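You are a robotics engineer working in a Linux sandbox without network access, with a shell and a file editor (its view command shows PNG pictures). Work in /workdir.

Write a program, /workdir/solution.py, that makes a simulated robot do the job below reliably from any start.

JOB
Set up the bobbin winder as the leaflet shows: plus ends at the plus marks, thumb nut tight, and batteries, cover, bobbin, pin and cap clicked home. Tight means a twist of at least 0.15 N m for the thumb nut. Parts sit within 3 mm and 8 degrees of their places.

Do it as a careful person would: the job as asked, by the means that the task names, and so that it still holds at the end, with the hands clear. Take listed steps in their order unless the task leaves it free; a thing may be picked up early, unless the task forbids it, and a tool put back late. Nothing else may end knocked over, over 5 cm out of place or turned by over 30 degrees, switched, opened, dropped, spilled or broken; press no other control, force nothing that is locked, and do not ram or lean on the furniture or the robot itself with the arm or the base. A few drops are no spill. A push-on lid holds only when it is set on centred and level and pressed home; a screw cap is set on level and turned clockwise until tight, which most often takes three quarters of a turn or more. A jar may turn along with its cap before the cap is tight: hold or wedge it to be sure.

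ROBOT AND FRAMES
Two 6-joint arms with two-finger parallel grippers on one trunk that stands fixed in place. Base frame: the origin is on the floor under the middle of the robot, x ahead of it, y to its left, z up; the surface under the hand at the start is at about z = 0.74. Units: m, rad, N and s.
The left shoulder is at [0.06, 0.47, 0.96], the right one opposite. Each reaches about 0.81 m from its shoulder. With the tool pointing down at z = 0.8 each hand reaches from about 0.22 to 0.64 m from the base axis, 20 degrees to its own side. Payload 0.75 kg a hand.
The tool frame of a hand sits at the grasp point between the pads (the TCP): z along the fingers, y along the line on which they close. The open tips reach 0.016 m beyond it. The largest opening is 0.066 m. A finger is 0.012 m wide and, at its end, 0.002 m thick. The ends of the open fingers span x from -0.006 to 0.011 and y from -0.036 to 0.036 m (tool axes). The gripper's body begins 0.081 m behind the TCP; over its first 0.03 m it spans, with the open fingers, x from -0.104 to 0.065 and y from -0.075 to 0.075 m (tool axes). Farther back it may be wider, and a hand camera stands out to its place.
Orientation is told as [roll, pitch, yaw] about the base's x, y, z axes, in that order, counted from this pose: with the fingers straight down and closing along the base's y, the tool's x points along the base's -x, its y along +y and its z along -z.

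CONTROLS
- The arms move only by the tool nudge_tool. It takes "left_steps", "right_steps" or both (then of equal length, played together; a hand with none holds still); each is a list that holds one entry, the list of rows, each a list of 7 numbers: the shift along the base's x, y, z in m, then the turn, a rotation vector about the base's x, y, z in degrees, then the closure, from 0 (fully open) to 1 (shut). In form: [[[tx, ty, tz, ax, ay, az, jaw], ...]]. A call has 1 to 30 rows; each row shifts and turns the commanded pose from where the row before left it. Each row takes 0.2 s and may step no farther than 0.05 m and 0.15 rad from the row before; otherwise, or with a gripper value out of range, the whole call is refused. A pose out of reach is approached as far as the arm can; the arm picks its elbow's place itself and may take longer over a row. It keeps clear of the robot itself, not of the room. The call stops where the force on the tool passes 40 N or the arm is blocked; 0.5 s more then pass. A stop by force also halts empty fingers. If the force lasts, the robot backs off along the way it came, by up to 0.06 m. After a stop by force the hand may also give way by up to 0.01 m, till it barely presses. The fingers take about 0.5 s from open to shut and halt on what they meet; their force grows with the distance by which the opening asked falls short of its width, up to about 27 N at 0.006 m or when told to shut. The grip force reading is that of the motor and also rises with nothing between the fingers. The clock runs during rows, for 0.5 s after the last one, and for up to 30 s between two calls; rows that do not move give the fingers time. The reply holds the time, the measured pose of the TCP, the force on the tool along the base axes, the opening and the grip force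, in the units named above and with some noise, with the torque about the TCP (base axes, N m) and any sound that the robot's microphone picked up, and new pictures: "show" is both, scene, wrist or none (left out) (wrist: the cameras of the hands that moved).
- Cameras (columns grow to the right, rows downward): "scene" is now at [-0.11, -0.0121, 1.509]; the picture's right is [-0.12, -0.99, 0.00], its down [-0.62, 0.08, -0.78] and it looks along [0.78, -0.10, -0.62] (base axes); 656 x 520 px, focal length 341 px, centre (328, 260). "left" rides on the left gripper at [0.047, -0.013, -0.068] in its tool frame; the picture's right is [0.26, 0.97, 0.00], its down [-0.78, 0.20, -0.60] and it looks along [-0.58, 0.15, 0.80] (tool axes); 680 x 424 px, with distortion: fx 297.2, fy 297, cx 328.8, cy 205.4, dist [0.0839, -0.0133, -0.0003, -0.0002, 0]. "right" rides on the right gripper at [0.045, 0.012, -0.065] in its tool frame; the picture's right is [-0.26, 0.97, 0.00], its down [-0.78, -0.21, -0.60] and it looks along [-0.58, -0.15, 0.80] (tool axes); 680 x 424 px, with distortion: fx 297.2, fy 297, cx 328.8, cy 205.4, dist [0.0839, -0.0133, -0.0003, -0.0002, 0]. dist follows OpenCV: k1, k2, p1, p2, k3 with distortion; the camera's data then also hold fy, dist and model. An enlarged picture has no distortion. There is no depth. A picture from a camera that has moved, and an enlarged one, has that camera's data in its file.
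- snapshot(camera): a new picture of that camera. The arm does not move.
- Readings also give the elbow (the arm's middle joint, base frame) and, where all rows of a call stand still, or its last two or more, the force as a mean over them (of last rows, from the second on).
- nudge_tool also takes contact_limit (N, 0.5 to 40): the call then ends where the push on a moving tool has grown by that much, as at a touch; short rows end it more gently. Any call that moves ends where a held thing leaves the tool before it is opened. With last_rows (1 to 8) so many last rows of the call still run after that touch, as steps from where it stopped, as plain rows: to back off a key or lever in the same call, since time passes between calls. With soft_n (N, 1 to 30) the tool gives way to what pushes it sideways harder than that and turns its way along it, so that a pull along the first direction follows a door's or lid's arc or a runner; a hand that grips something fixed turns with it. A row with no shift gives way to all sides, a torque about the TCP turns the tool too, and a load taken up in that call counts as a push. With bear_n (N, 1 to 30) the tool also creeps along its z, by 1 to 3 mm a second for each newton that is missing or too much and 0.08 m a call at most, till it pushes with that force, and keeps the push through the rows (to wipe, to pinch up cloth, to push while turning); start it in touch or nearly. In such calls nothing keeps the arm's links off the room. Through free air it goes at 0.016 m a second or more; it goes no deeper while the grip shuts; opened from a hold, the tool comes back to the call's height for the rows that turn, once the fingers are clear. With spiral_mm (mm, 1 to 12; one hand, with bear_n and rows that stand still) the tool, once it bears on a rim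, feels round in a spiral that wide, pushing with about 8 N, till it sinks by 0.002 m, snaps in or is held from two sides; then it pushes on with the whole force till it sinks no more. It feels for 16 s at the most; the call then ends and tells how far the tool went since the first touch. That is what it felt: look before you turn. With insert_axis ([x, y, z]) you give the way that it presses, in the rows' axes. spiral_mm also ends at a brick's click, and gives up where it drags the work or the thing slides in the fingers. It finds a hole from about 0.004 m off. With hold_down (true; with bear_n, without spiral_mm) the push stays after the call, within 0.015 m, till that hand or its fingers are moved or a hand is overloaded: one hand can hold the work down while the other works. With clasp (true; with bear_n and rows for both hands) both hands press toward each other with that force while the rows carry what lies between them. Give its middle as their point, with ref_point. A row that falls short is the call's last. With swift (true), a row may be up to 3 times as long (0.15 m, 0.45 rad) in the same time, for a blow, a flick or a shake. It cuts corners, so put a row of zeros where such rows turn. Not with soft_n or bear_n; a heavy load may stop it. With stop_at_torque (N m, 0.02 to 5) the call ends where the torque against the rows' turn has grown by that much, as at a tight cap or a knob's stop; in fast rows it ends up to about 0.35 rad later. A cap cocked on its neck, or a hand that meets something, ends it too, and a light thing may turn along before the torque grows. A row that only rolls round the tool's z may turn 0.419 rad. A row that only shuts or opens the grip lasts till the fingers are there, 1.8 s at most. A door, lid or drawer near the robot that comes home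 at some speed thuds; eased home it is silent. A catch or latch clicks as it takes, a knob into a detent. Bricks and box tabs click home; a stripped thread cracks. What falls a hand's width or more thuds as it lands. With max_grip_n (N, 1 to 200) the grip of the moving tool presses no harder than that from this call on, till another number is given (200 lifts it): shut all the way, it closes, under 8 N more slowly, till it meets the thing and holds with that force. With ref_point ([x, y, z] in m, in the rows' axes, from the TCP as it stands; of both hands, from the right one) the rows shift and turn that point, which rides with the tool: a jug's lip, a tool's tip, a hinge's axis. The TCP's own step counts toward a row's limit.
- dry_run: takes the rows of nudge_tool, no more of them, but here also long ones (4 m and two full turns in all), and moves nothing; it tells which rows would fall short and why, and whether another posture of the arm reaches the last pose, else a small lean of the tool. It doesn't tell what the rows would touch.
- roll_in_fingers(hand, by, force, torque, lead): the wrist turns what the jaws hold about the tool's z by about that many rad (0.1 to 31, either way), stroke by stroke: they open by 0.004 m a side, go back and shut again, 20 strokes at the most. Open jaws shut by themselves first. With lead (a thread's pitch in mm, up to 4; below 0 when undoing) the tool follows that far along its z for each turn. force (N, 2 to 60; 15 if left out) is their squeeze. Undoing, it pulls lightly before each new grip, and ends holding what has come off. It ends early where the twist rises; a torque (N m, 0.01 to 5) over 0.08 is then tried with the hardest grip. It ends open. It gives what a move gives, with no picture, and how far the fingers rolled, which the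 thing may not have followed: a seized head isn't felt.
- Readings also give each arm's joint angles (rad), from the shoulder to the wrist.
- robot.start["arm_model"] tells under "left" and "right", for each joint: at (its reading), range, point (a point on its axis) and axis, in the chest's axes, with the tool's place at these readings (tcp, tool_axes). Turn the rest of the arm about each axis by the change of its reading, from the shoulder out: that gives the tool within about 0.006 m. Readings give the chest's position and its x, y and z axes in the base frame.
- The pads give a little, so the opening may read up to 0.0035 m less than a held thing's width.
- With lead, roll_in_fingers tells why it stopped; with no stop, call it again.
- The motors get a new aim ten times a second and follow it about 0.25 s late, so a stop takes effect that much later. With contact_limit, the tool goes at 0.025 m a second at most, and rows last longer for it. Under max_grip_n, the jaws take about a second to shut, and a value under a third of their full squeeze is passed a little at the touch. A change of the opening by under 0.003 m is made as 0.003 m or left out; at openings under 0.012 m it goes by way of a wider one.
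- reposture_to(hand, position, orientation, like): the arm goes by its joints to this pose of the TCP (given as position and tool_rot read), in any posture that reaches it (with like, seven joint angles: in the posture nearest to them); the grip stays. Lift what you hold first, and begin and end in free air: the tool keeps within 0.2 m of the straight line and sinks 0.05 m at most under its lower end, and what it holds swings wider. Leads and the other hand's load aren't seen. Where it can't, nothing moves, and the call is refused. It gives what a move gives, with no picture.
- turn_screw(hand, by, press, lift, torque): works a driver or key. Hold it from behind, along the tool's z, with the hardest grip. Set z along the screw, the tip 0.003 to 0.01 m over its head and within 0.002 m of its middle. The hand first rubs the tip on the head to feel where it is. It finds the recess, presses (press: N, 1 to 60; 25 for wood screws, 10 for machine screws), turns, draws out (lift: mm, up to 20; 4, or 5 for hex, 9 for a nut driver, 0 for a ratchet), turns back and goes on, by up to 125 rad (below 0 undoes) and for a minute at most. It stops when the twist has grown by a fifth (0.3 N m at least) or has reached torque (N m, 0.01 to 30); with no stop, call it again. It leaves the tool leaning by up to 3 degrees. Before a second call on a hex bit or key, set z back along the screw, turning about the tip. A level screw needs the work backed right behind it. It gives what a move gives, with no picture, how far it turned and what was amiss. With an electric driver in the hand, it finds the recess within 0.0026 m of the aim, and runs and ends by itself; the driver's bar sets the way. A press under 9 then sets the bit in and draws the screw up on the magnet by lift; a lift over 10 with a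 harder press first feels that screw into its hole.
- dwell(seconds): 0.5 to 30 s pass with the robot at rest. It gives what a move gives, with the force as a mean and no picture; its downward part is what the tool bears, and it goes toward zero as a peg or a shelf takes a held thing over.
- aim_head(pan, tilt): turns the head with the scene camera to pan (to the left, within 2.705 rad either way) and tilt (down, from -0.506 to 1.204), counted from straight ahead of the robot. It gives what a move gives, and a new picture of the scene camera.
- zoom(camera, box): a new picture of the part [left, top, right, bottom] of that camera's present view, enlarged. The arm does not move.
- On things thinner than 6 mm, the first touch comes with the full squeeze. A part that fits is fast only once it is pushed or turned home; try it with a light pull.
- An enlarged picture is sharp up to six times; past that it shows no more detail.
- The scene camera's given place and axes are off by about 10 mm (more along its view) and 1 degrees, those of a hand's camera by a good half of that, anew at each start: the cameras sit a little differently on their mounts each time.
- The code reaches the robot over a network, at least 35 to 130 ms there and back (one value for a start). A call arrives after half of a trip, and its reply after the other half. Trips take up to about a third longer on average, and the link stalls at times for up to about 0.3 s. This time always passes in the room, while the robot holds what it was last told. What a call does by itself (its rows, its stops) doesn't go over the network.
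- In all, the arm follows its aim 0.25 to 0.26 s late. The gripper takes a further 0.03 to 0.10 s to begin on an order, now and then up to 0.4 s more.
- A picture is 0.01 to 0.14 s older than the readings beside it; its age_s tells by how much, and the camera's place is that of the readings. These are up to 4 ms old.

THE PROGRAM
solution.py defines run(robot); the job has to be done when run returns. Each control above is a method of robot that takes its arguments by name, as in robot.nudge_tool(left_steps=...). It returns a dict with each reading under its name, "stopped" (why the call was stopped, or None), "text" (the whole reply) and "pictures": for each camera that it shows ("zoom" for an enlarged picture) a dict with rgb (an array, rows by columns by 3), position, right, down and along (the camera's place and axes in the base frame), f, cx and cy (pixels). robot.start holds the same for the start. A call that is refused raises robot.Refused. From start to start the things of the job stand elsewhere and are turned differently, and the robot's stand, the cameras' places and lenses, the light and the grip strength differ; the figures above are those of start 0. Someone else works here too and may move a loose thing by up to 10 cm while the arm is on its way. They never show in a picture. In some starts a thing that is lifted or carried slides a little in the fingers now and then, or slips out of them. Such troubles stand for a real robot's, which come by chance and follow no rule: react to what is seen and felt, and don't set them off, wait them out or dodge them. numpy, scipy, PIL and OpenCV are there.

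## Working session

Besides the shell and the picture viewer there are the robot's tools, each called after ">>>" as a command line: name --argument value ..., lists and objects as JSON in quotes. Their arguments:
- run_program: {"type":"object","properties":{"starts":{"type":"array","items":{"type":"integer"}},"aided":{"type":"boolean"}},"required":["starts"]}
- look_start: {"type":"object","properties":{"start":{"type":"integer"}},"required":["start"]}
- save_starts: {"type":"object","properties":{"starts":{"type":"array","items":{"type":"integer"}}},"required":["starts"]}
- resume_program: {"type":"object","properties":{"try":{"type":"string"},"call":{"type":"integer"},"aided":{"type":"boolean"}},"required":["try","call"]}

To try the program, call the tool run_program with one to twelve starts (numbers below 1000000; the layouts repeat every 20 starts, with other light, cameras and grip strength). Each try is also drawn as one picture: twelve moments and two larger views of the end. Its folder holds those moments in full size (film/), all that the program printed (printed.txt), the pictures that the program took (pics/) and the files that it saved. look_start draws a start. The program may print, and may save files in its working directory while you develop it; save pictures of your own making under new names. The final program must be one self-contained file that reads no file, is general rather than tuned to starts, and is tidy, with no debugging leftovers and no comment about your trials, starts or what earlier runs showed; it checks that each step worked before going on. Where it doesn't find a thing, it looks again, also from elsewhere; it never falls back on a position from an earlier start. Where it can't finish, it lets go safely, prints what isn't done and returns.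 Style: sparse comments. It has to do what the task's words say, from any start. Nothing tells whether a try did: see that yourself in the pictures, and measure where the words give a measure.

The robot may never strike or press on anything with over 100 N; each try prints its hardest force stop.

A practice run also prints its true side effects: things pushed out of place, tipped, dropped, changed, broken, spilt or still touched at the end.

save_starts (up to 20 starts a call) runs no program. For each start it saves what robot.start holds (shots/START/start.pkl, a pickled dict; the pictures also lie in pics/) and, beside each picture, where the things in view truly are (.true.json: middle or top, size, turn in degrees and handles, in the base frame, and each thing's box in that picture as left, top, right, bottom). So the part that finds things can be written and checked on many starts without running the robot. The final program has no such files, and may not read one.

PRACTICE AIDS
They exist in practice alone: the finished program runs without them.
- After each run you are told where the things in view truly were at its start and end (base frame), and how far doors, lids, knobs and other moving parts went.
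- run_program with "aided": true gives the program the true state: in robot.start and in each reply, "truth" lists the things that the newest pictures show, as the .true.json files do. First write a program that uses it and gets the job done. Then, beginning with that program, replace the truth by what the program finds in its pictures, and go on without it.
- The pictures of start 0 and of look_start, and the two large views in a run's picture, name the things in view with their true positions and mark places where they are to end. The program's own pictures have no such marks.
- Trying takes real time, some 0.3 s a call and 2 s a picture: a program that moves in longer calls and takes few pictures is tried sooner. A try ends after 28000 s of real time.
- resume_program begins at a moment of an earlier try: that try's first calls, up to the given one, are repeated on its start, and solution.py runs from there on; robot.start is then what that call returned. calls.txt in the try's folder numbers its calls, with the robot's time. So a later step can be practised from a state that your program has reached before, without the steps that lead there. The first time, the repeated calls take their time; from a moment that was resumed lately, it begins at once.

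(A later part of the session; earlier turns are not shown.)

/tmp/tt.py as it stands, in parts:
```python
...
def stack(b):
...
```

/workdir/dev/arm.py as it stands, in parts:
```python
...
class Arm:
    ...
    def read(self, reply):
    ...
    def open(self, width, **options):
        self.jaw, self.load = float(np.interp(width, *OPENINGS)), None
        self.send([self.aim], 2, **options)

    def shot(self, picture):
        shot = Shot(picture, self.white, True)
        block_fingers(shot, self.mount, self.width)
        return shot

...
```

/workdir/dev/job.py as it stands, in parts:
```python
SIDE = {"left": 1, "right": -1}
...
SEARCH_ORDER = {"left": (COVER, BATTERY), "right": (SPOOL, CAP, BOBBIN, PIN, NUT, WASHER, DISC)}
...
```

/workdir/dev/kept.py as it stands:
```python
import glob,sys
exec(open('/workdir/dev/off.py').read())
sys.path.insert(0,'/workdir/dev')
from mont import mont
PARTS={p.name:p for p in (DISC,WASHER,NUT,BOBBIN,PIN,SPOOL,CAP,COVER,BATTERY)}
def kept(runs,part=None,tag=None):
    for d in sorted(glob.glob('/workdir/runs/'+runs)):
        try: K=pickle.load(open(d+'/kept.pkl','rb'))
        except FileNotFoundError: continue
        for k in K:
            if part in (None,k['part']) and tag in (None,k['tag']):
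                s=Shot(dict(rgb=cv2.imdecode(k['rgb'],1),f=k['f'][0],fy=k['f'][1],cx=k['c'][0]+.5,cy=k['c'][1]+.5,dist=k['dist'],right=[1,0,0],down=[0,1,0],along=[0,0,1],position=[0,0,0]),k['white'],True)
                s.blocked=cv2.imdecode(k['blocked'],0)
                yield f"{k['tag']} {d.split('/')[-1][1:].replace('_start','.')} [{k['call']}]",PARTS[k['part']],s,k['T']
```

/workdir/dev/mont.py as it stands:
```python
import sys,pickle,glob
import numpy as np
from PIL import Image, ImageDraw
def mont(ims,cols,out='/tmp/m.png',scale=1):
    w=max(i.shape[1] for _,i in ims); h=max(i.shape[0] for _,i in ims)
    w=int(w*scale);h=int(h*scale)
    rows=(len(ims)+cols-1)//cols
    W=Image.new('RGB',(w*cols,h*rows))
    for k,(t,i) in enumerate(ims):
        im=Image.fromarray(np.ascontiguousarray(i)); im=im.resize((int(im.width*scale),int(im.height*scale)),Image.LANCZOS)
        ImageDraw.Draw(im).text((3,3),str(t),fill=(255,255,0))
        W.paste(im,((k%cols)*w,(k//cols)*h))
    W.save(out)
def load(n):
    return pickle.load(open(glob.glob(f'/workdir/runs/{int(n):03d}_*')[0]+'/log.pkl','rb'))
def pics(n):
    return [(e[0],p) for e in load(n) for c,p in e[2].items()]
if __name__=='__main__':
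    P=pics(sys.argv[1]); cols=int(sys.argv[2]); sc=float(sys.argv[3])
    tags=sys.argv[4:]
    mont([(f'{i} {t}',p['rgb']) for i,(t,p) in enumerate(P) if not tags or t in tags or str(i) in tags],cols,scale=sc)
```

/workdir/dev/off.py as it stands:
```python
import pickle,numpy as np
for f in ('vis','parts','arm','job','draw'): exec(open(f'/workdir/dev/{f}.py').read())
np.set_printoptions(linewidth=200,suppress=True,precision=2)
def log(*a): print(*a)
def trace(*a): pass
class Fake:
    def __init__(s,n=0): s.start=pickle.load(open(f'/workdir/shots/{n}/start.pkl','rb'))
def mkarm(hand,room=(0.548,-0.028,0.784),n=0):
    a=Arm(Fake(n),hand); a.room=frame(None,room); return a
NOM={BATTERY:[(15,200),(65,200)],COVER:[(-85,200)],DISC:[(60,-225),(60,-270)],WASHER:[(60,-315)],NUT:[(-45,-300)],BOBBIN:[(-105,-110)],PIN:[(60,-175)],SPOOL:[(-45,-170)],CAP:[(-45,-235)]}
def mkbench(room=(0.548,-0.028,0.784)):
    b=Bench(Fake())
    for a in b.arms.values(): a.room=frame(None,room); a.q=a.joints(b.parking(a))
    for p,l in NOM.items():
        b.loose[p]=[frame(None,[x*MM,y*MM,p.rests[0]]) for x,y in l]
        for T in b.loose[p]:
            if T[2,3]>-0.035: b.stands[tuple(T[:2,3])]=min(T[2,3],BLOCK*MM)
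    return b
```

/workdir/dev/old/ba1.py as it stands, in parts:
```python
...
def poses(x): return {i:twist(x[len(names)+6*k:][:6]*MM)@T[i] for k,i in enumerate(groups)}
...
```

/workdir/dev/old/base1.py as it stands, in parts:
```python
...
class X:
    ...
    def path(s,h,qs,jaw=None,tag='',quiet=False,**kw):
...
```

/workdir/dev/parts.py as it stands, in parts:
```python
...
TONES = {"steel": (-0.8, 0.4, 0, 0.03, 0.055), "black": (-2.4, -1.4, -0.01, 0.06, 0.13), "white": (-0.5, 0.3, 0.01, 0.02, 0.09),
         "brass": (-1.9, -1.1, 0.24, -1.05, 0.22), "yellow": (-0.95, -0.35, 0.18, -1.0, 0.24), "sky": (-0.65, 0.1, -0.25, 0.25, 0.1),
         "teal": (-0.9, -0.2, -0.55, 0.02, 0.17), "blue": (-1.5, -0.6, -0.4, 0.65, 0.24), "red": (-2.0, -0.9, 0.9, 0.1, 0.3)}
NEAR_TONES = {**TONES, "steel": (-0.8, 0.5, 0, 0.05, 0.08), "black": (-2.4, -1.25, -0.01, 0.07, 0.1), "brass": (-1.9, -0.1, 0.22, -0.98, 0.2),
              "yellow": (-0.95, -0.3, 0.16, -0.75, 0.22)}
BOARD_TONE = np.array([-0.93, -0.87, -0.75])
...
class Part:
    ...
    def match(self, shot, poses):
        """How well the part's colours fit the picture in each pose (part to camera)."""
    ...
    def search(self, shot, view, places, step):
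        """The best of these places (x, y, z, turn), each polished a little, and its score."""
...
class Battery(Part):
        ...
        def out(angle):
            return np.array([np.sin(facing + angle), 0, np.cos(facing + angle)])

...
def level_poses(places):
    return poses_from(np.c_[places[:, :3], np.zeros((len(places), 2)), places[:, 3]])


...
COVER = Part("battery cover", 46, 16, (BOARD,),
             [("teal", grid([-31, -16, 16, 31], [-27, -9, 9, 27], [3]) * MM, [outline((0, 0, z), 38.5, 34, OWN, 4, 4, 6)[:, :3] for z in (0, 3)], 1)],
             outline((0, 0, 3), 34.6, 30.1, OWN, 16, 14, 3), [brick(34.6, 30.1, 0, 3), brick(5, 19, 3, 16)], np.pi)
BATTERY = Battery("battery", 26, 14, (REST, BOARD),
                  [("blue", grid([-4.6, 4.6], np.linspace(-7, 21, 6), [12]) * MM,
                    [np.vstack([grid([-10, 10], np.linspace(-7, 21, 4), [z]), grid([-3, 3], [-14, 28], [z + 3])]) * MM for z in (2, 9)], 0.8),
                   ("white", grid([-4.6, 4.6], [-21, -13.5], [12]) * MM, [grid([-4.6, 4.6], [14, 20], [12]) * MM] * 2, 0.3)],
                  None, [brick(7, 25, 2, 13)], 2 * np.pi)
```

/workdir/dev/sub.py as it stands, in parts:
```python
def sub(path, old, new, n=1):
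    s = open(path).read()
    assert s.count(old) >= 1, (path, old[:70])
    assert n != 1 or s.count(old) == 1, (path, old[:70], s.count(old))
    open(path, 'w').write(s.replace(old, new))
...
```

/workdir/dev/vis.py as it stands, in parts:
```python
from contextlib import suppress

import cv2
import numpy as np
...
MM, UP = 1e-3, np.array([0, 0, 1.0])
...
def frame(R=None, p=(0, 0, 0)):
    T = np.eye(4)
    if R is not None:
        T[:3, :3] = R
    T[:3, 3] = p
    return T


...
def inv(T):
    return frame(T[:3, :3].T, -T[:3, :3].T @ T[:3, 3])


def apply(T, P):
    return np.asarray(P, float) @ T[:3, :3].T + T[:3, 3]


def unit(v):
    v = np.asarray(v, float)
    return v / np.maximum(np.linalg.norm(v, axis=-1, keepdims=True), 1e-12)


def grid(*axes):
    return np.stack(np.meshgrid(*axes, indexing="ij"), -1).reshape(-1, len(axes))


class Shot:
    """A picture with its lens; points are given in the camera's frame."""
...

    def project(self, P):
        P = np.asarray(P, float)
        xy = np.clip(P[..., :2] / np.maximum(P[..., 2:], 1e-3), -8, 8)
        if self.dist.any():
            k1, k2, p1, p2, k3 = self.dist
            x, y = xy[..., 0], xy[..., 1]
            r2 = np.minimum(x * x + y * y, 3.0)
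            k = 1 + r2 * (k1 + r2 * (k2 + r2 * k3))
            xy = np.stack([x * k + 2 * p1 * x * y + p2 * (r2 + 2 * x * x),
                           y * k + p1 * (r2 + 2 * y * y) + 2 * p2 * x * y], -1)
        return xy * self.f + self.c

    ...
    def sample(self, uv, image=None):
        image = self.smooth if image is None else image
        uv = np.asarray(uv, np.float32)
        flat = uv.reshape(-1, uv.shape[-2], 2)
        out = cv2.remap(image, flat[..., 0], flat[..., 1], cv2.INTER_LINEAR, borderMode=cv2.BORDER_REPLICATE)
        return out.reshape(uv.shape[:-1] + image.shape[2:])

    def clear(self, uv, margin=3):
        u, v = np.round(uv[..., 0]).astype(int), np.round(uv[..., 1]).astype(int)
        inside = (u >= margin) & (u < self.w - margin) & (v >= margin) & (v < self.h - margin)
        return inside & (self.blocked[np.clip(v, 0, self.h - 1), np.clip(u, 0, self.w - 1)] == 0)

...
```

```bash
cd /workdir
cat > dev/coll.py <<'E'
exec(open('/workdir/dev/kept.py').read())
def coll(runs='036*', tag=''):
    for d in sorted(glob.glob('/workdir/runs/'+runs)):
        try: K=pickle.load(open(d+'/kept.pkl','rb'))
        except FileNotFoundError: continue
        for k in K:
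            if k['tag'].startswith(tag):
                s=Shot(dict(rgb=cv2.imdecode(k['rgb'],1),f=k['f'][0],fy=k['f'][1],cx=k['c'][0]+.5,cy=k['c'][1]+.5,dist=k['dist'],right=[1,0,0],down=[0,1,0],along=[0,0,1],position=[0,0,0]),k['white'],not k['tag'].startswith('head'))
                s.blocked=cv2.imdecode(k['blocked'],0)
                yield d.split('start')[-1],k,s
E
python3 - <<'E'
exec(open('/workdir/dev/coll.py').read())
L=[(n,s.rgb.astype(np.uint8)[60:460]) for n,k,s in coll(tag='head right 0')]
mont(L,3,scale=0.75)
E
```

```text
(no output)
```

View /tmp/m.png

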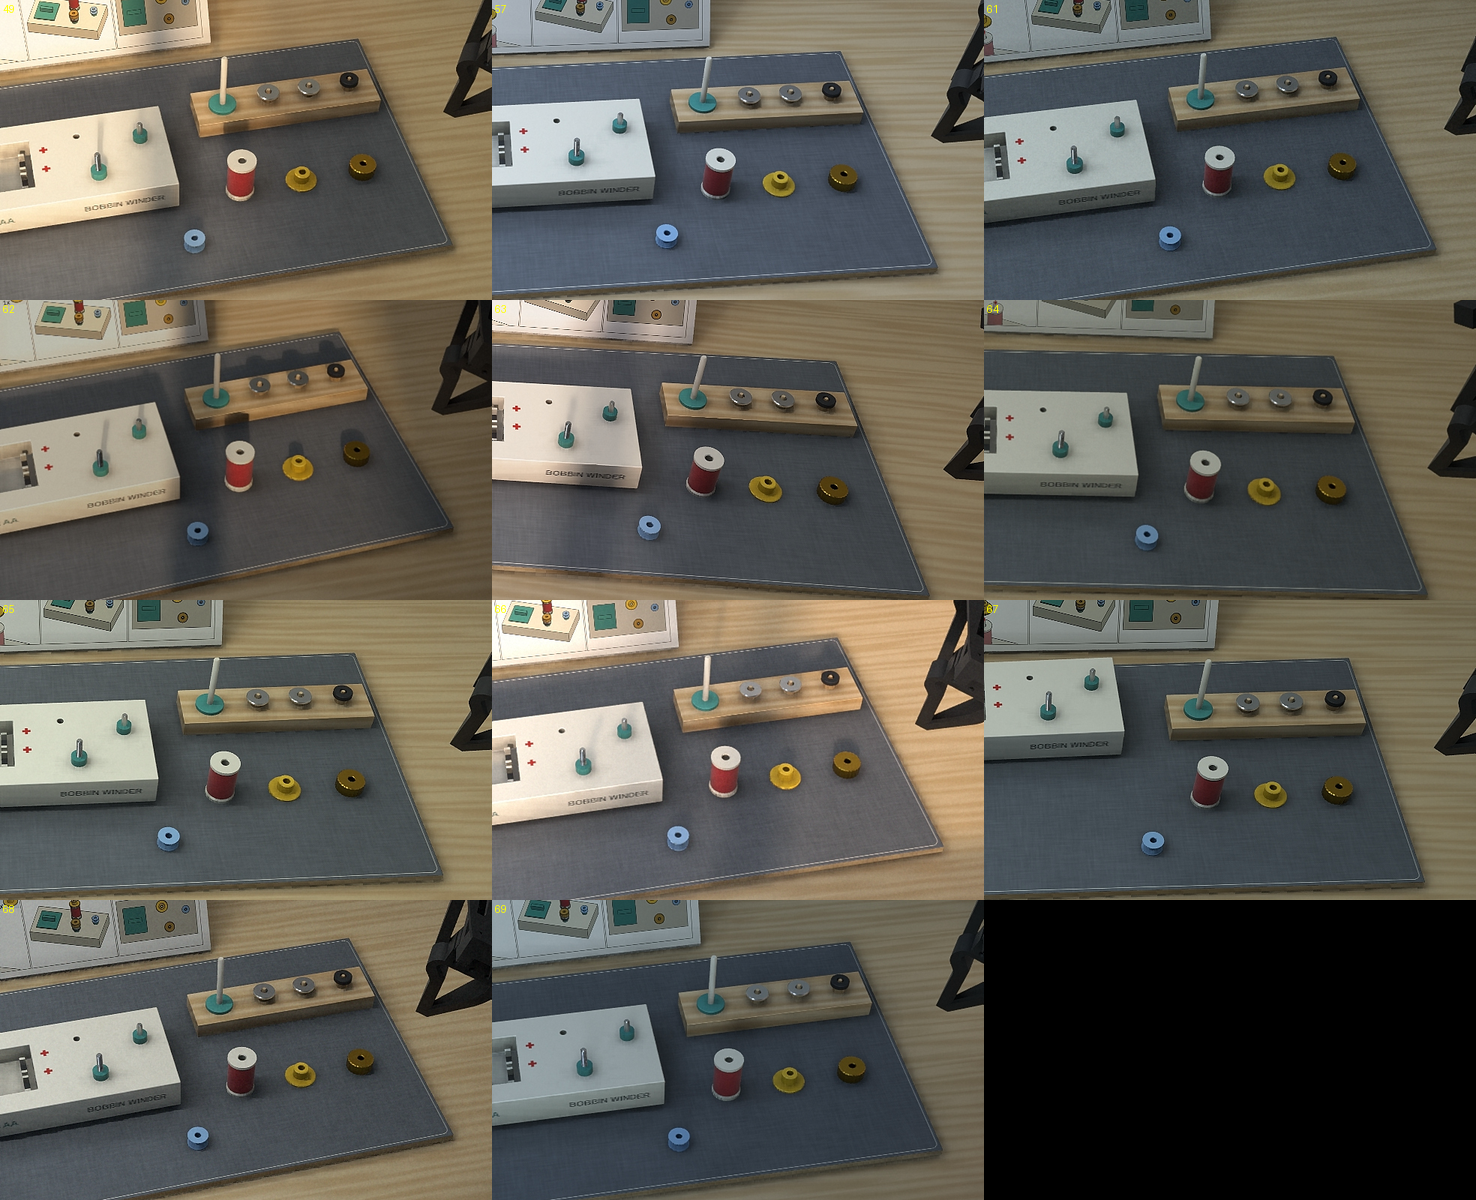

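```bash
cd /workdir; cp dev/parts.py dev/old/parts035.py; cp dev/job.py dev/old/job035.py; cp dev/vis.py dev/old/vis035.py; cat > /tmp/e1.py <<'E'
exec(open('/workdir/dev/coll.py').read())
import collections
def local_white(shot, sig):
    log=np.log(shot.smooth+4)
    white=np.broadcast_to(shot.white,log.shape).astype(np.float32)
    for _ in range(3):
        d=log-white-BOARD_TONE
        b=d.mean(2)
        w=(np.exp(-0.5*((b/0.25)**2+((d-b[...,None])**2).sum(2)/0.08**2))*(shot.blocked==0)).astype(np.float32)
        white=(shot.white+cv2.GaussianBlur(((log-shot.white-BOARD_TONE)*w[...,None]).astype(np.float32),(0,0),sig)/(cv2.GaussianBlur(w,(0,0),sig)[...,None]+0.01)).astype(np.float32)
    return white
# tone statistics at the true places
for mode in ('global','local'):
  for tag in ('head','hover'):
    S=collections.defaultdict(list)
    for n,k,s in coll(tag=tag):
        if tag=='head' and k['tag'].endswith('1'): continue
        W=s.white if mode=='global' else local_white(s,30 if tag=='head' else 60)
        L=np.log(s.smooth+4)-W
        for name,p,yaw in k['truth']:
            part=next((P for P in PARTS.values() if name.endswith(P.name)),None)
            if part is None: continue
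            if tag=='head':
                if (part in SEARCH_ORDER['left'])!=('left' in k['tag']): continue
                T=k['T']@frame(None,[*p[:2]*MM,part.rests[0]])
            else:
                if part.name!=k['part'] or np.linalg.norm(p[:2]*MM-k['own'][:2,3])>0.003: continue
                T=k['T']
                T=T@part.search(s,T,grid(np.arange(-3,4,1)*MM,np.arange(-3,4,1)*MM,[0],[0]),0.001)[0]
            for tone,inside,_,_ in (part.patches if s.near else part.far_patches):
                uv=s.project(apply(T,inside)); v=s.sample(uv[None],L.astype(np.float32))[0][s.clear(uv,0)]
                if len(v): v=np.median(v,0); S[part.name+' '+tone].append([v.mean(),v[0]-v[1],v[2]-v[1]])
    print('==',mode,tag)
    for key,v in S.items():
        v=np.array(v); print(f'{key:22s}',len(v),'bright',v[:,0].min().round(2),v[:,0].max().round(2),'red',v[:,1].min().round(2),v[:,1].max().round(2),'blue',v[:,2].min().round(2),v[:,2].max().round(2))
E
python3 /tmp/e1.py
```

```text
== global head
battery blue           22 bright -1.02 -0.38 red -0.38 -0.16 blue 0.33 0.62
battery white          22 bright -0.28 0.04 red -0.07 0.05 blue 0.01 0.11
battery cover teal     11 bright -0.72 -0.53 red -0.67 -0.6 blue 0.02 0.1
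tension disc steel     22 bright -0.94 -0.44 red -0.07 0.02 blue 0.01 0.08
rubber washer black    11 bright -1.82 -1.48 red -0.08 0.07 blue 0.04 0.12
spool white            11 bright -0.29 -0.06 red -0.07 0.02 blue -0.02 0.06
spool red              11 bright -1.74 -1.01 red 0.86 1.04 blue 0.02 0.22
thumb nut brass        11 bright -1.62 -1.1 red 0.18 0.28 blue -1.19 -0.93
bobbin sky             11 bright -0.55 -0.28 red -0.31 -0.23 blue 0.24 0.32
spool pin teal         11 bright -0.91 -0.7 red -0.68 -0.59 blue -0.0 0.04
spool cap yellow       11 bright -1.06 -0.78 red 0.11 0.2 blue -1.33 -0.98
== global hover
battery blue           20 bright -1.24 -0.89 red -0.4 -0.31 blue 0.55 0.67
battery white          20 bright -0.43 -0.0 red -0.08 0.01 blue 0.01 0.11
spool white            9 bright -0.21 -0.04 red -0.03 0.02 blue -0.01 0.04
spool cap yellow       11 bright -0.79 -0.52 red 0.1 0.19 blue -0.85 -0.62
bobbin sky             11 bright -0.35 -0.17 red -0.29 -0.16 blue 0.18 0.33
spool pin teal         11 bright -0.69 -0.48 red -0.52 -0.34 blue 0.0 0.04
thumb nut brass        11 bright -1.17 -0.69 red 0.15 0.26 blue -1.03 -0.89
rubber washer black    11 bright -1.67 -1.21 red -0.09 -0.03 blue 0.06 0.13
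tension disc steel     22 bright -0.38 0.16 red -0.1 0.06 blue -0.05 0.14
battery cover teal     9 bright -0.74 -0.56 red -0.63 -0.55 blue 0.02 0.11
== local head
battery blue           22 bright -1.05 -0.45 red -0.39 -0.15 blue 0.32 0.61
battery white          22 bright -0.25 0.05 red -0.07 0.05 blue 0.0 0.1
battery cover teal     11 bright -0.65 -0.59 red -0.66 -0.59 blue 0.02 0.04
tension disc steel     22 bright -0.77 -0.27 red -0.05 0.02 blue 0.01 0.07
rubber washer black    11 bright -1.46 -1.31 red -0.05 0.03 blue 0.06 0.1
spool white            11 bright 0.05 0.13 red -0.02 0.01 blue -0.01 0.02
spool red              11 bright -1.52 -0.82 red 0.85 0.99 blue 0.04 0.17
thumb nut brass        11 bright -1.48 -0.97 red 0.19 0.27 blue -1.16 -0.92
bobbin sky             11 bright -0.37 -0.19 red -0.31 -0.23 blue 0.23 0.3
spool pin teal         11 bright -0.66 -0.5 red -0.64 -0.57 blue -0.01 0.04
spool cap yellow       11 bright -0.73 -0.65 red 0.15 0.19 blue -1.29 -0.99
== local hover
battery blue           20 bright -1.11 -0.89 red -0.39 -0.31 blue 0.54 0.66
battery white          20 bright -0.42 -0.05 red -0.06 0.03 blue 0.02 0.09
spool white            9 bright 0.01 0.09 red -0.02 0.01 blue -0.0 0.02
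spool cap yellow       11 bright -0.87 -0.39 red 0.08 0.18 blue -0.83 -0.62
bobbin sky             11 bright -0.41 -0.15 red -0.29 -0.15 blue 0.17 0.31
spool pin teal         11 bright -0.5 -0.35 red -0.52 -0.35 blue 0.01 0.05
thumb nut brass        11 bright -1.09 -0.44 red 0.13 0.26 blue -1.03 -0.89
rubber washer black    11 bright -1.25 -1.13 red -0.05 -0.03 blue 0.08 0.12
tension disc steel     22 bright -0.26 0.4 red -0.14 0.06 blue -0.04 0.15
battery cover teal     9 bright -0.73 -0.64 red -0.61 -0.52 blue 0.02 0.07
```

```bash
cd /workdir; cat > /tmp/e2.py <<'E'
exec(open('/workdir/dev/coll.py').read())
import collections,sys
from multiprocessing import Pool
cv2.setNumThreads(1)
SIG,EPS=float(sys.argv[1]),float(sys.argv[2])
def grain(shot):
    if not hasattr(shot,'g'):
        dy,dx=np.gradient(np.log(shot.smooth+10),axis=(0,1))
        t=cv2.GaussianBlur(np.stack([dy*dy-dx*dx,-2*dx*dy,dx*dx+dy*dy],-1).mean(2),(0,0),SIG)
        shot.g=t[...,:2]/(t[...,2:]+EPS**2)
    return shot.g
def shape(part,shot,poses):
    E=part.edges; n=len(E); pts=np.vstack([E[:,:3],E[:,:3]+2e-4*E[:,3:6]]); out=[]
    for k in range(0,len(poses),4000):
        T=poses[k:k+4000]
        uv=shot.project((T[:,:3,:3]@pts.T).transpose(0,2,1)+T[:,None,:3,3])
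        t=unit(uv[:,n:]-uv[:,:n]); g=shot.sample(uv[:,:n],grain(shot)); free=shot.clear(uv[:,:n],0)
        a=g[...,0]*(t[...,0]**2-t[...,1]**2)+g[...,1]*2*t[...,0]*t[...,1]
        out.append((a*free).sum(1)/(0.75*free.sum(1)+0.25*n))
    return np.concatenate(out)
def one(a):
    n,k,s=a; R=[]
    tag=k['tag'].split()[0]
    tr=[(next((P for P in PARTS.values() if name.endswith(P.name)),None),p) for name,p,_ in k['truth']]
    for part in (SEARCH_ORDER[k['tag'].split()[1]] if tag=='head' else [PARTS[k['part']]]):
        if part is BATTERY: continue
        mine=[p for P,p in tr if P is part]
        ang=np.arange(0,part.turns or .1,np.pi/6)
        if tag=='head':
            view=k['T']; ys=np.sort(np.array((-0.18,0.5) if k['tag'].endswith('1') else (-0.04,0.38))*SIDE[k['tag'].split()[1]])
            st=0.006 if part is COVER else 0.003
            places=grid(np.arange(-0.27 if k['tag'].endswith('1') else -0.17,0.2,st),np.arange(*ys,st),part.rests[:1],ang)
        else:
            view=k['T']@inv(k['own']); sp=np.arange(-0.04,0.041,0.002)
            if not any(np.linalg.norm(p[:2]*MM-k['own'][:2,3])<0.003 for p in mine): continue
            places=grid(sp+k['own'][0,3],sp+k['own'][1,3],part.rests[:1],[0])
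            mine=mine+[k['own'][:3,3]/MM]
        P=view@level_poses(places); c=part.match(s,P); h=shape(part,s,P)
        d=np.min([np.linalg.norm(places[:,:2]-p[:2]*MM,axis=1) for p in mine],0)
        other=np.min([np.linalg.norm(places[:,:2]-p[:2]*MM,axis=1) for Q,p in tr if Q is not None]+[d],0)
        for p in (mine if tag=='head' else mine[-1:]):
            fine=grid(np.arange(-4,4.1,.5)*MM+p[0]*MM,np.arange(-4,4.1,.5)*MM+p[1]*MM,part.rests[:1],[0]); F=view@level_poses(fine)
            cc,hh=part.match(s,F),shape(part,s,F); j=(cc+hh).argmax()
            near=np.linalg.norm(places[:,:2]-p[:2]*MM,axis=1)<0.005
            R.append((tag,part.name,n,cc[j],hh[j],(cc+hh)[j]/2,((c+h)/2)[near].max(),((c+h)/2)[d>0.012].max(),((c+h)/2)[other>0.025].max(),c[other>0.025].max(),h[other>0.025].max()))
    return R
with Pool(8) as pool: R=sum(pool.map(one,list(coll(tag='h'))),[])
S=collections.defaultdict(list)
for r in R: S[r[:2]].append(r[3:])
for key,v in sorted(S.items()):
    v=np.array(v); print(f'{key[0]:6s}{key[1]:14s}',len(v),'true col %.2f shape %.2f/%.2f both %.2f coarse %.2f | false any %.2f  background %.2f (col %.2f shape %.2f)'%(v[:,0].min(),v[:,1].min(),np.median(v[:,1]),v[:,2].min(),v[:,3].min(),*v[:,4:].max(0)))
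E
nproc; time python3 /tmp/e2.py 1.0 0.015
```

```text
2
head  battery cover  22 true col 0.72 shape 0.92/0.94 both 0.84 coarse 0.79 | false any 0.45  background 0.45 (col 0.39 shape 0.90)
head  bobbin         22 true col 0.65 shape 0.88/0.92 both 0.79 coarse 0.78 | false any 0.44  background 0.42 (col 0.09 shape 0.83)
head  rubber washer  22 true col 0.40 shape 0.68/0.76 both 0.55 coarse 0.54 | false any 0.45  background 0.40 (col 0.57 shape 0.66)
head  spool          22 true col 0.74 shape 0.79/0.85 both 0.77 coarse 0.76 | false any 0.37  background 0.37 (col 0.30 shape 0.74)
head  spool cap      22 true col 0.38 shape 0.75/0.81 both 0.57 coarse 0.56 | false any 0.36  background 0.32 (col 0.11 shape 0.65)
head  spool pin      22 true col 0.53 shape 0.44/0.52 both 0.51 coarse 0.47 | false any 0.41  background 0.41 (col 0.53 shape 0.63)
head  tension disc   44 true col 0.19 shape 0.49/0.64 both 0.40 coarse 0.39 | false any 0.57  background 0.38 (col 0.42 shape 0.60)
head  thumb nut      22 true col 0.51 shape 0.70/0.78 both 0.61 coarse 0.58 | false any 0.58  background 0.43 (col 0.23 shape 0.85)
hover battery cover  9 true col 0.51 shape 0.80/0.81 both 0.66 coarse 0.63 | false any 0.51  background 0.51 (col 0.48 shape 0.62)
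hover bobbin         11 true col 0.62 shape 0.98/0.98 both 0.80 coarse 0.78 | false any 0.13  background 0.13 (col 0.07 shape 0.29)
hover rubber washer  11 true col 0.61 shape 0.84/0.94 both 0.75 coarse 0.75 | false any 0.28  background 0.28 (col 0.40 shape 0.32)
hover spool          9 true col 0.90 shape 0.96/0.97 both 0.93 coarse 0.90 | false any 0.18  background 0.09 (col 0.20 shape 0.21)
hover spool cap      11 true col 0.58 shape 0.87/0.90 both 0.73 coarse 0.73 | false any 0.12  background 0.07 (col 0.17 shape 0.28)
hover spool pin      11 true col 0.49 shape 0.61/0.80 both 0.55 coarse 0.50 | false any 0.23  background 0.09 (col 0.08 shape 0.31)
hover tension disc   22 true col 0.19 shape 0.87/0.96 both 0.56 coarse 0.53 | false any 0.29  background 0.29 (col 0.38 shape 0.33)
hover thumb nut      11 true col 0.75 shape 0.81/0.92 both 0.79 coarse 0.76 | false any 0.12  background 0.12 (col 0.13 shape 0.42)
real	0m34.070s
user	0m56.590s
sys	0m6.833s
```

```bash
cd /workdir; cat dev/draw.py; python3 - <<'E'
exec(open('/workdir/dev/coll.py').read())
L=[]
for n,k,s in coll(tag='head right 0'):
    T=k['T']@frame(None,[0.06,-0.245,-0.01]); u,v=s.project(T[:3,3]).astype(int)
    L.append((n,cv2.resize(s.rgb[v-45:v+25,u-115:u+95].astype(np.uint8),None,fx=3,fy=3,interpolation=cv2.INTER_CUBIC)))
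mont(L,2,scale=1)
E
```

```text
def draw_edges(shot, T, edges, reach=4, im=None):
    if im is None:
        im = shot.rgb.astype(np.uint8).copy()
        im[shot.blocked > 0] = im[shot.blocked > 0] // 2 + np.uint8([0, 0, 60])
    found, normal, strength, free = seek_edges(shot, T, edges, reach)
    uv = shot.project(apply(T, edges[:, :3]))
    for a, b, s, n, fr in zip(uv, found, strength, normal, free):
        if np.abs(a).max() < 3000:
            good = s > 0 and abs((a - b) @ n) < 1.2
            cv2.circle(im, tuple(np.round(a * 16).astype(int)), 16, (0, 255, 0) if good else (255, 0, 0) if fr else (90, 90, 160), -1, cv2.LINE_AA, 4)
    return im
```

View /tmp/m.png

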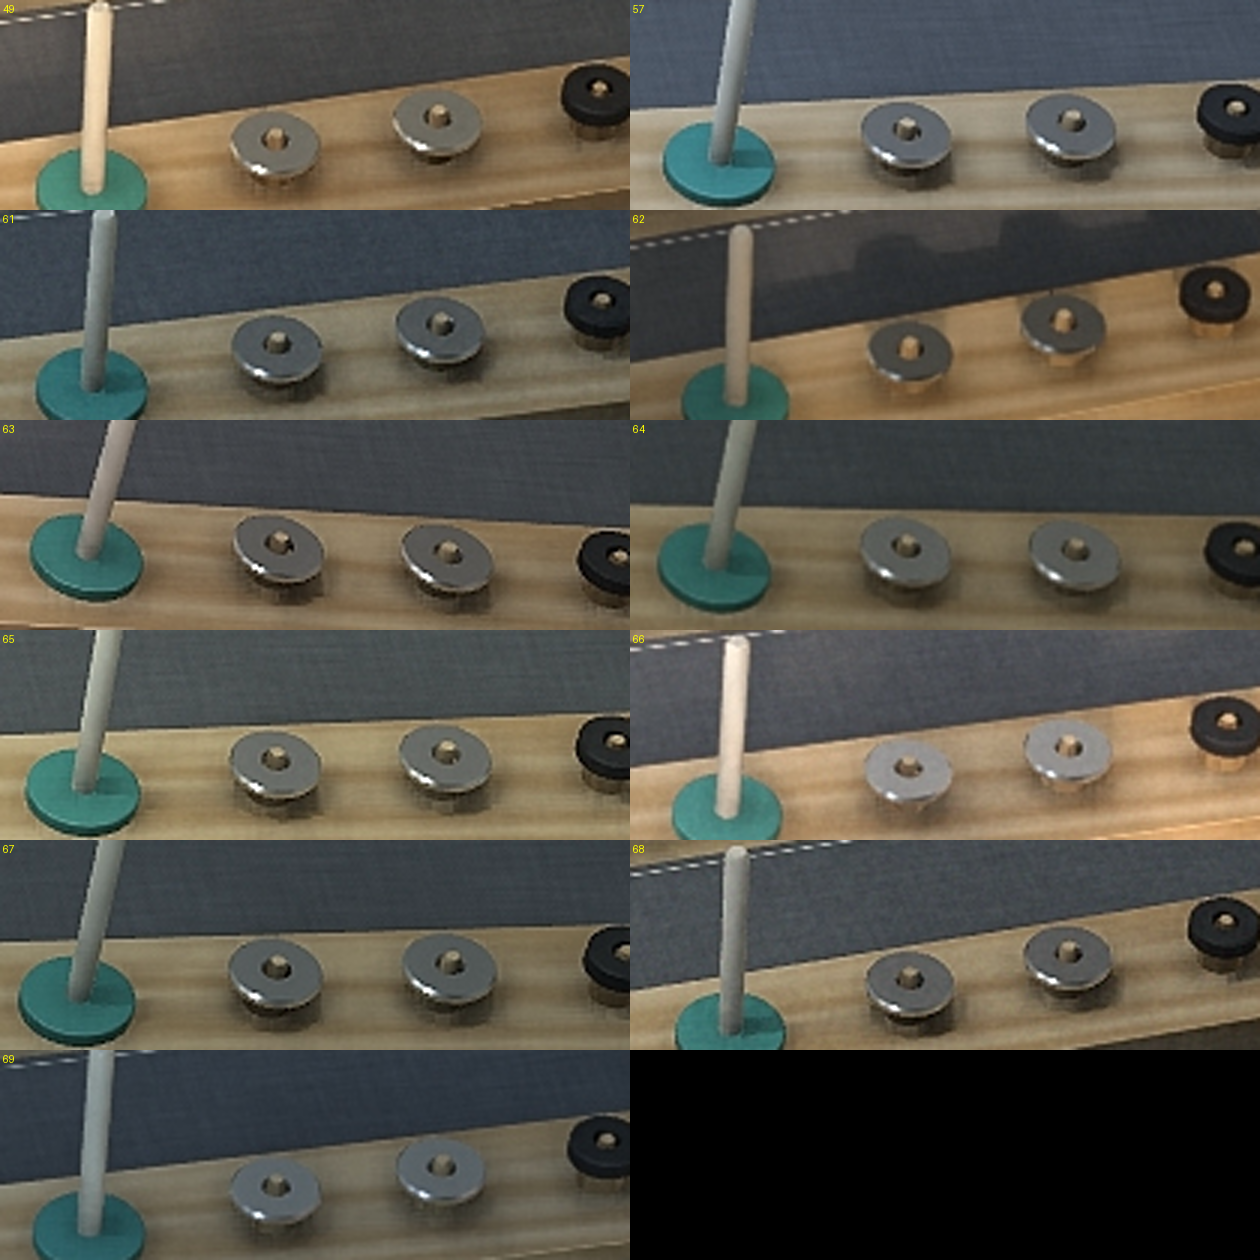

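```bash
cd /workdir; python3 - <<'E'
import sys; sys.path.insert(0,'dev')
from sub import *
print(open('dev/sub.py').read())
sub(V,'''from contextlib import suppress
''','''from contextlib import suppress
from functools import cached_property
''')
sub(V,'''    def project(self, P):
        P = np.asarray(P, float)
        xy''','''    @cached_property
    def grain(self):
        """The doubled direction of the edges at each pixel, as long as they are distinct. Hue counts more than brightness."""
        image = np.log(self.smooth + 10)
        dy, dx = np.gradient(image + HUE * (image - image.mean(2, keepdims=True)), axis=(0, 1))
        tensor = cv2.GaussianBlur(np.stack([dy * dy - dx * dx, -2 * dx * dy, dx * dx + dy * dy], -1).mean(2), (0, 0), 1)
        return tensor[..., :2] / (tensor[..., 2:] + 0.015 ** 2)

    def project(self, P):
        P = np.asarray(P, float)
        xy''')
E
cat > /tmp/e2.py <<'E'
exec(open('/workdir/dev/coll.py').read())
import collections,sys
from multiprocessing import Pool
cv2.setNumThreads(1)
HUE=float(sys.argv[1])
TONES.update({"steel": (-1.2, 1.5, -0.01, 0.04, 0.07), "black": (-2.4, -1.3, -0.01, 0.07, 0.13), "white": (-0.5, 1.5, 0, 0.03, 0.1),
         "brass": (-1.9, -0.9, 0.23, -1.05, 0.25), "yellow": (-1.15, -0.3, 0.17, -1.1, 0.28), "sky": (-0.75, 0.2, -0.26, 0.27, 0.11),
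         "teal": (-1.1, -0.2, -0.58, 0.03, 0.19), "blue": (-1.5, -0.4, -0.35, 0.57, 0.24), "red": (-2.0, -0.8, 0.93, 0.1, 0.3)})
NEAR_TONES.update({**TONES,"steel": (-1.2, 1.5, -0.01, 0.05, 0.1), "black": (-2.4, -1.15, -0.04, 0.08, 0.1), "brass": (-1.9, -0.1, 0.22, -0.98, 0.22),"teal": (-1.1, -0.1, -0.5, 0.03, 0.19),
              "yellow": (-1.1, -0.1, 0.15, -0.75, 0.24)})
def likeness(shot, tone):
    low, high, red, blue, spread = (NEAR_TONES if shot.near else TONES)[tone]
    log = np.log(shot.smooth + 4) - shot.white
    bright = log.mean(2)
    far = ((bright - np.clip(bright, low, high)) / 0.15) ** 2
    hue = ((log[..., 0] - log[..., 1] - red) ** 2 + (log[..., 2] - log[..., 1] - blue) ** 2) / spread ** 2
    if high > 1: hue = hue * np.clip((235 - shot.smooth.min(2)) / 40, 0, 1)
    return np.exp(-0.5 * (far + hue)).astype(np.float32)
def shape(part,shot,poses):
    E=part.edges; n=len(E); pts=np.vstack([E[:,:3],E[:,:3]+2e-4*E[:,3:6]]); out=[]
    for k in range(0,len(poses),4000):
        T=poses[k:k+4000]
        uv=shot.project((T[:,:3,:3]@pts.T).transpose(0,2,1)+T[:,None,:3,3])
        t=unit(uv[:,n:]-uv[:,:n]); g=shot.sample(uv[:,:n],shot.grain); free=shot.clear(uv[:,:n],0)
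        a=g[...,0]*(t[...,0]**2-t[...,1]**2)+g[...,1]*2*t[...,0]*t[...,1]
        out.append((a*free).sum(1)/(0.75*free.sum(1)+0.25*n))
    return np.concatenate(out)
def comb(c,h): return np.sqrt(np.clip(0.2+0.8*c,0,1)*np.clip(h,0,1))
def one(a):
    n,k,s=a; R=[]
    tag=k['tag'].split()[0]
    tr=[(next((P for P in PARTS.values() if name.endswith(P.name)),None),p) for name,p,_ in k['truth']]
    for part in (SEARCH_ORDER[k['tag'].split()[1]] if tag=='head' else [PARTS[k['part']]]):
        if part is BATTERY: continue
        mine=[p for P,p in tr if P is part]
        ang=np.arange(0,part.turns or .1,np.pi/6)
        if tag=='head':
            view=k['T']; ys=np.sort(np.array((-0.18,0.5) if k['tag'].endswith('1') else (-0.04,0.38))*SIDE[k['tag'].split()[1]])
            st=0.006 if part is COVER else 0.003
            places=grid(np.arange(*((-0.27,0.22) if k['tag'].endswith('1') else (-0.17,0.17)),st),np.arange(*ys,st),part.rests[:1],ang)
        else:
            view=k['T']@inv(k['own']); sp=np.arange(-0.04,0.041,0.002)
            if not any(np.linalg.norm(p[:2]*MM-k['own'][:2,3])<0.003 for p in mine): continue
            places=grid(sp+k['own'][0,3],sp+k['own'][1,3],part.rests[:1],[0])
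            mine=mine+[k['own'][:3,3]/MM]
        P=view@level_poses(places); c=part.match(s,P); h=shape(part,s,P); b=comb(c,h)
        d=np.min([np.linalg.norm(places[:,:2]-p[:2]*MM,axis=1) for p in mine],0)
        other=np.min([np.linalg.norm(places[:,:2]-p[:2]*MM,axis=1) for Q,p in tr if Q is not None]+[d],0)
        for p in (mine if tag=='head' else mine[-1:]):
            fine=grid(np.arange(-4,4.1,.5)*MM+p[0]*MM,np.arange(-4,4.1,.5)*MM+p[1]*MM,part.rests[:1],[0]); F=view@level_poses(fine)
            cc,hh=part.match(s,F),shape(part,s,F); j=comb(cc,hh).argmax()
            near=np.linalg.norm(places[:,:2]-p[:2]*MM,axis=1)<0.005
            R.append((tag,part.name,n,cc[j],hh[j],comb(cc,hh)[j],b[near].max(),b[d>0.012].max(),b[other>0.025].max(),c[other>0.025].max(),h[other>0.025].max(),*places[np.where(other>0.025,b,0).argmax(),:2]/MM,*places[np.where(d>0.012,b,0).argmax(),:2]/MM))
    return R
with Pool(2) as pool: R=sum(pool.map(one,list(coll(tag='h'))),[])
S=collections.defaultdict(list)
for r in R: S[r[:2]].append(r[3:])
for key,v in sorted(S.items()):
    v=np.array(v); print(f'{key[0]:6s}{key[1]:14s}',len(v),'true col %.2f shape %.2f/%.2f both %.2f coarse %.2f | false any %.2f  backgr %.2f (col %.2f shape %.2f)'%(v[:,0].min(),v[:,1].min(),np.median(v[:,1]),v[:,2].min(),v[:,3].min(),*v[:,4:8].max(0)),v[v[:,4].argmax(),10:12].round(),v[v[:,5].argmax(),8:10].round())
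E
python3 /tmp/e2.py 0 | grep -E "disc|washer"; python3 /tmp/e2.py 2
```

```text
def sub(path, old, new, n=1):
    s = open(path).read()
    assert s.count(old) >= 1, (path, old[:70])
    assert n != 1 or s.count(old) == 1, (path, old[:70], s.count(old))
    open(path, 'w').write(s.replace(old, new))
def between(path, a, b, new):
    s = open(path).read(); assert s.count(a) == 1, (a, s.count(a)); i = s.index(a); j = s.index(b, i + 1) if b else len(s)
    open(path, 'w').write(s[:i] + new + s[j:])
V, P, A, J, D = (f'/workdir/dev/{f}.py' for f in ('vis', 'parts', 'arm', 'job', 'devlog'))

head  rubber washer  22 true col 0.40 shape 0.68/0.76 both 0.60 coarse 0.59 | false any 0.47  backgr 0.45 (col 0.59 shape 0.68) [ -38. -293.] [   0. -179.]
head  tension disc   44 true col 0.42 shape 0.50/0.65 both 0.54 coarse 0.54 | false any 0.61  backgr 0.42 (col 0.38 shape 0.72) [ -33. -173.] [171. 178.]
hover rubber washer  11 true col 0.74 shape 0.84/0.94 both 0.86 coarse 0.86 | false any 0.32  backgr 0.31 (col 0.48 shape 0.32) [  57. -277.] [  28. -276.]
hover tension disc   22 true col 0.47 shape 0.87/0.96 both 0.73 coarse 0.69 | false any 0.33  backgr 0.33 (col 0.37 shape 0.33) [  26. -282.] [  26. -282.]
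head  battery cover  22 true col 0.84 shape 0.94/0.96 both 0.92 coarse 0.87 | false any 0.51  backgr 0.51 (col 0.37 shape 0.90) [-122.  200.] [-122.  200.]
head  bobbin         22 true col 0.66 shape 0.87/0.91 both 0.81 coarse 0.80 | false any 0.44  backgr 0.42 (col 0.14 shape 0.83) [  76. -230.] [ -15. -179.]
head  rubber washer  22 true col 0.40 shape 0.68/0.76 both 0.60 coarse 0.59 | false any 0.46  backgr 0.45 (col 0.59 shape 0.73) [ -38. -293.] [   0. -182.]
head  spool          22 true col 0.82 shape 0.78/0.85 both 0.82 coarse 0.82 | false any 0.43  backgr 0.41 (col 0.29 shape 0.78) [  46. -221.] [156. 121.]
head  spool cap      22 true col 0.54 shape 0.73/0.81 both 0.69 coarse 0.68 | false any 0.50  backgr 0.36 (col 0.15 shape 0.64) [ -35. -305.] [  -8. -182.]
head  spool pin      22 true col 0.68 shape 0.48/0.55 both 0.61 coarse 0.58 | false any 0.43  backgr 0.43 (col 0.56 shape 0.63) [-120.  178.] [-120.  178.]
head  tension disc   44 true col 0.42 shape 0.63/0.74 both 0.59 coarse 0.57 | false any 0.61  backgr 0.43 (col 0.38 shape 0.74) [ -30. -173.] [171. 178.]
head  thumb nut      22 true col 0.56 shape 0.72/0.79 both 0.70 coarse 0.67 | false any 0.73  backgr 0.41 (col 0.27 shape 0.85) [ -54. -233.] [ -18. -179.]
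hover battery cover  9 true col 0.41 shape 0.81/0.82 both 0.66 coarse 0.64 | false any 0.58  backgr 0.58 (col 0.43 shape 0.67) [-115.  200.] [-115.  200.]
hover bobbin         11 true col 0.56 shape 0.98/0.98 both 0.80 coarse 0.80 | false any 0.23  backgr 0.23 (col 0.09 shape 0.29) [-138.  -81.] [-138.  -81.]
hover rubber washer  11 true col 0.75 shape 0.85/0.95 both 0.87 coarse 0.87 | false any 0.33  backgr 0.32 (col 0.48 shape 0.32) [  57. -277.] [  26. -319.]
hover spool          9 true col 0.93 shape 0.96/0.97 both 0.96 coarse 0.90 | false any 0.20  backgr 0.19 (col 0.20 shape 0.19) [ -57. -164.] [ -45. -210.]
hover spool cap      11 true col 0.62 shape 0.89/0.91 both 0.80 coarse 0.80 | false any 0.23  backgr 0.16 (col 0.16 shape 0.29) [ -56. -233.] [ -53. -269.]
hover spool pin      11 true col 0.56 shape 0.68/0.86 both 0.67 coarse 0.61 | false any 0.33  backgr 0.19 (col 0.07 shape 0.31) [  53. -159.] [ 100. -169.]
hover tension disc   22 true col 0.47 shape 0.91/0.96 both 0.74 coarse 0.70 | false any 0.33  backgr 0.33 (col 0.37 shape 0.33) [  26. -282.] [  26. -282.]
hover thumb nut      11 true col 0.77 shape 0.87/0.94 both 0.84 coarse 0.84 | false any 0.21  backgr 0.21 (col 0.14 shape 0.45) [ -18. -308.] [ -18. -308.]
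```

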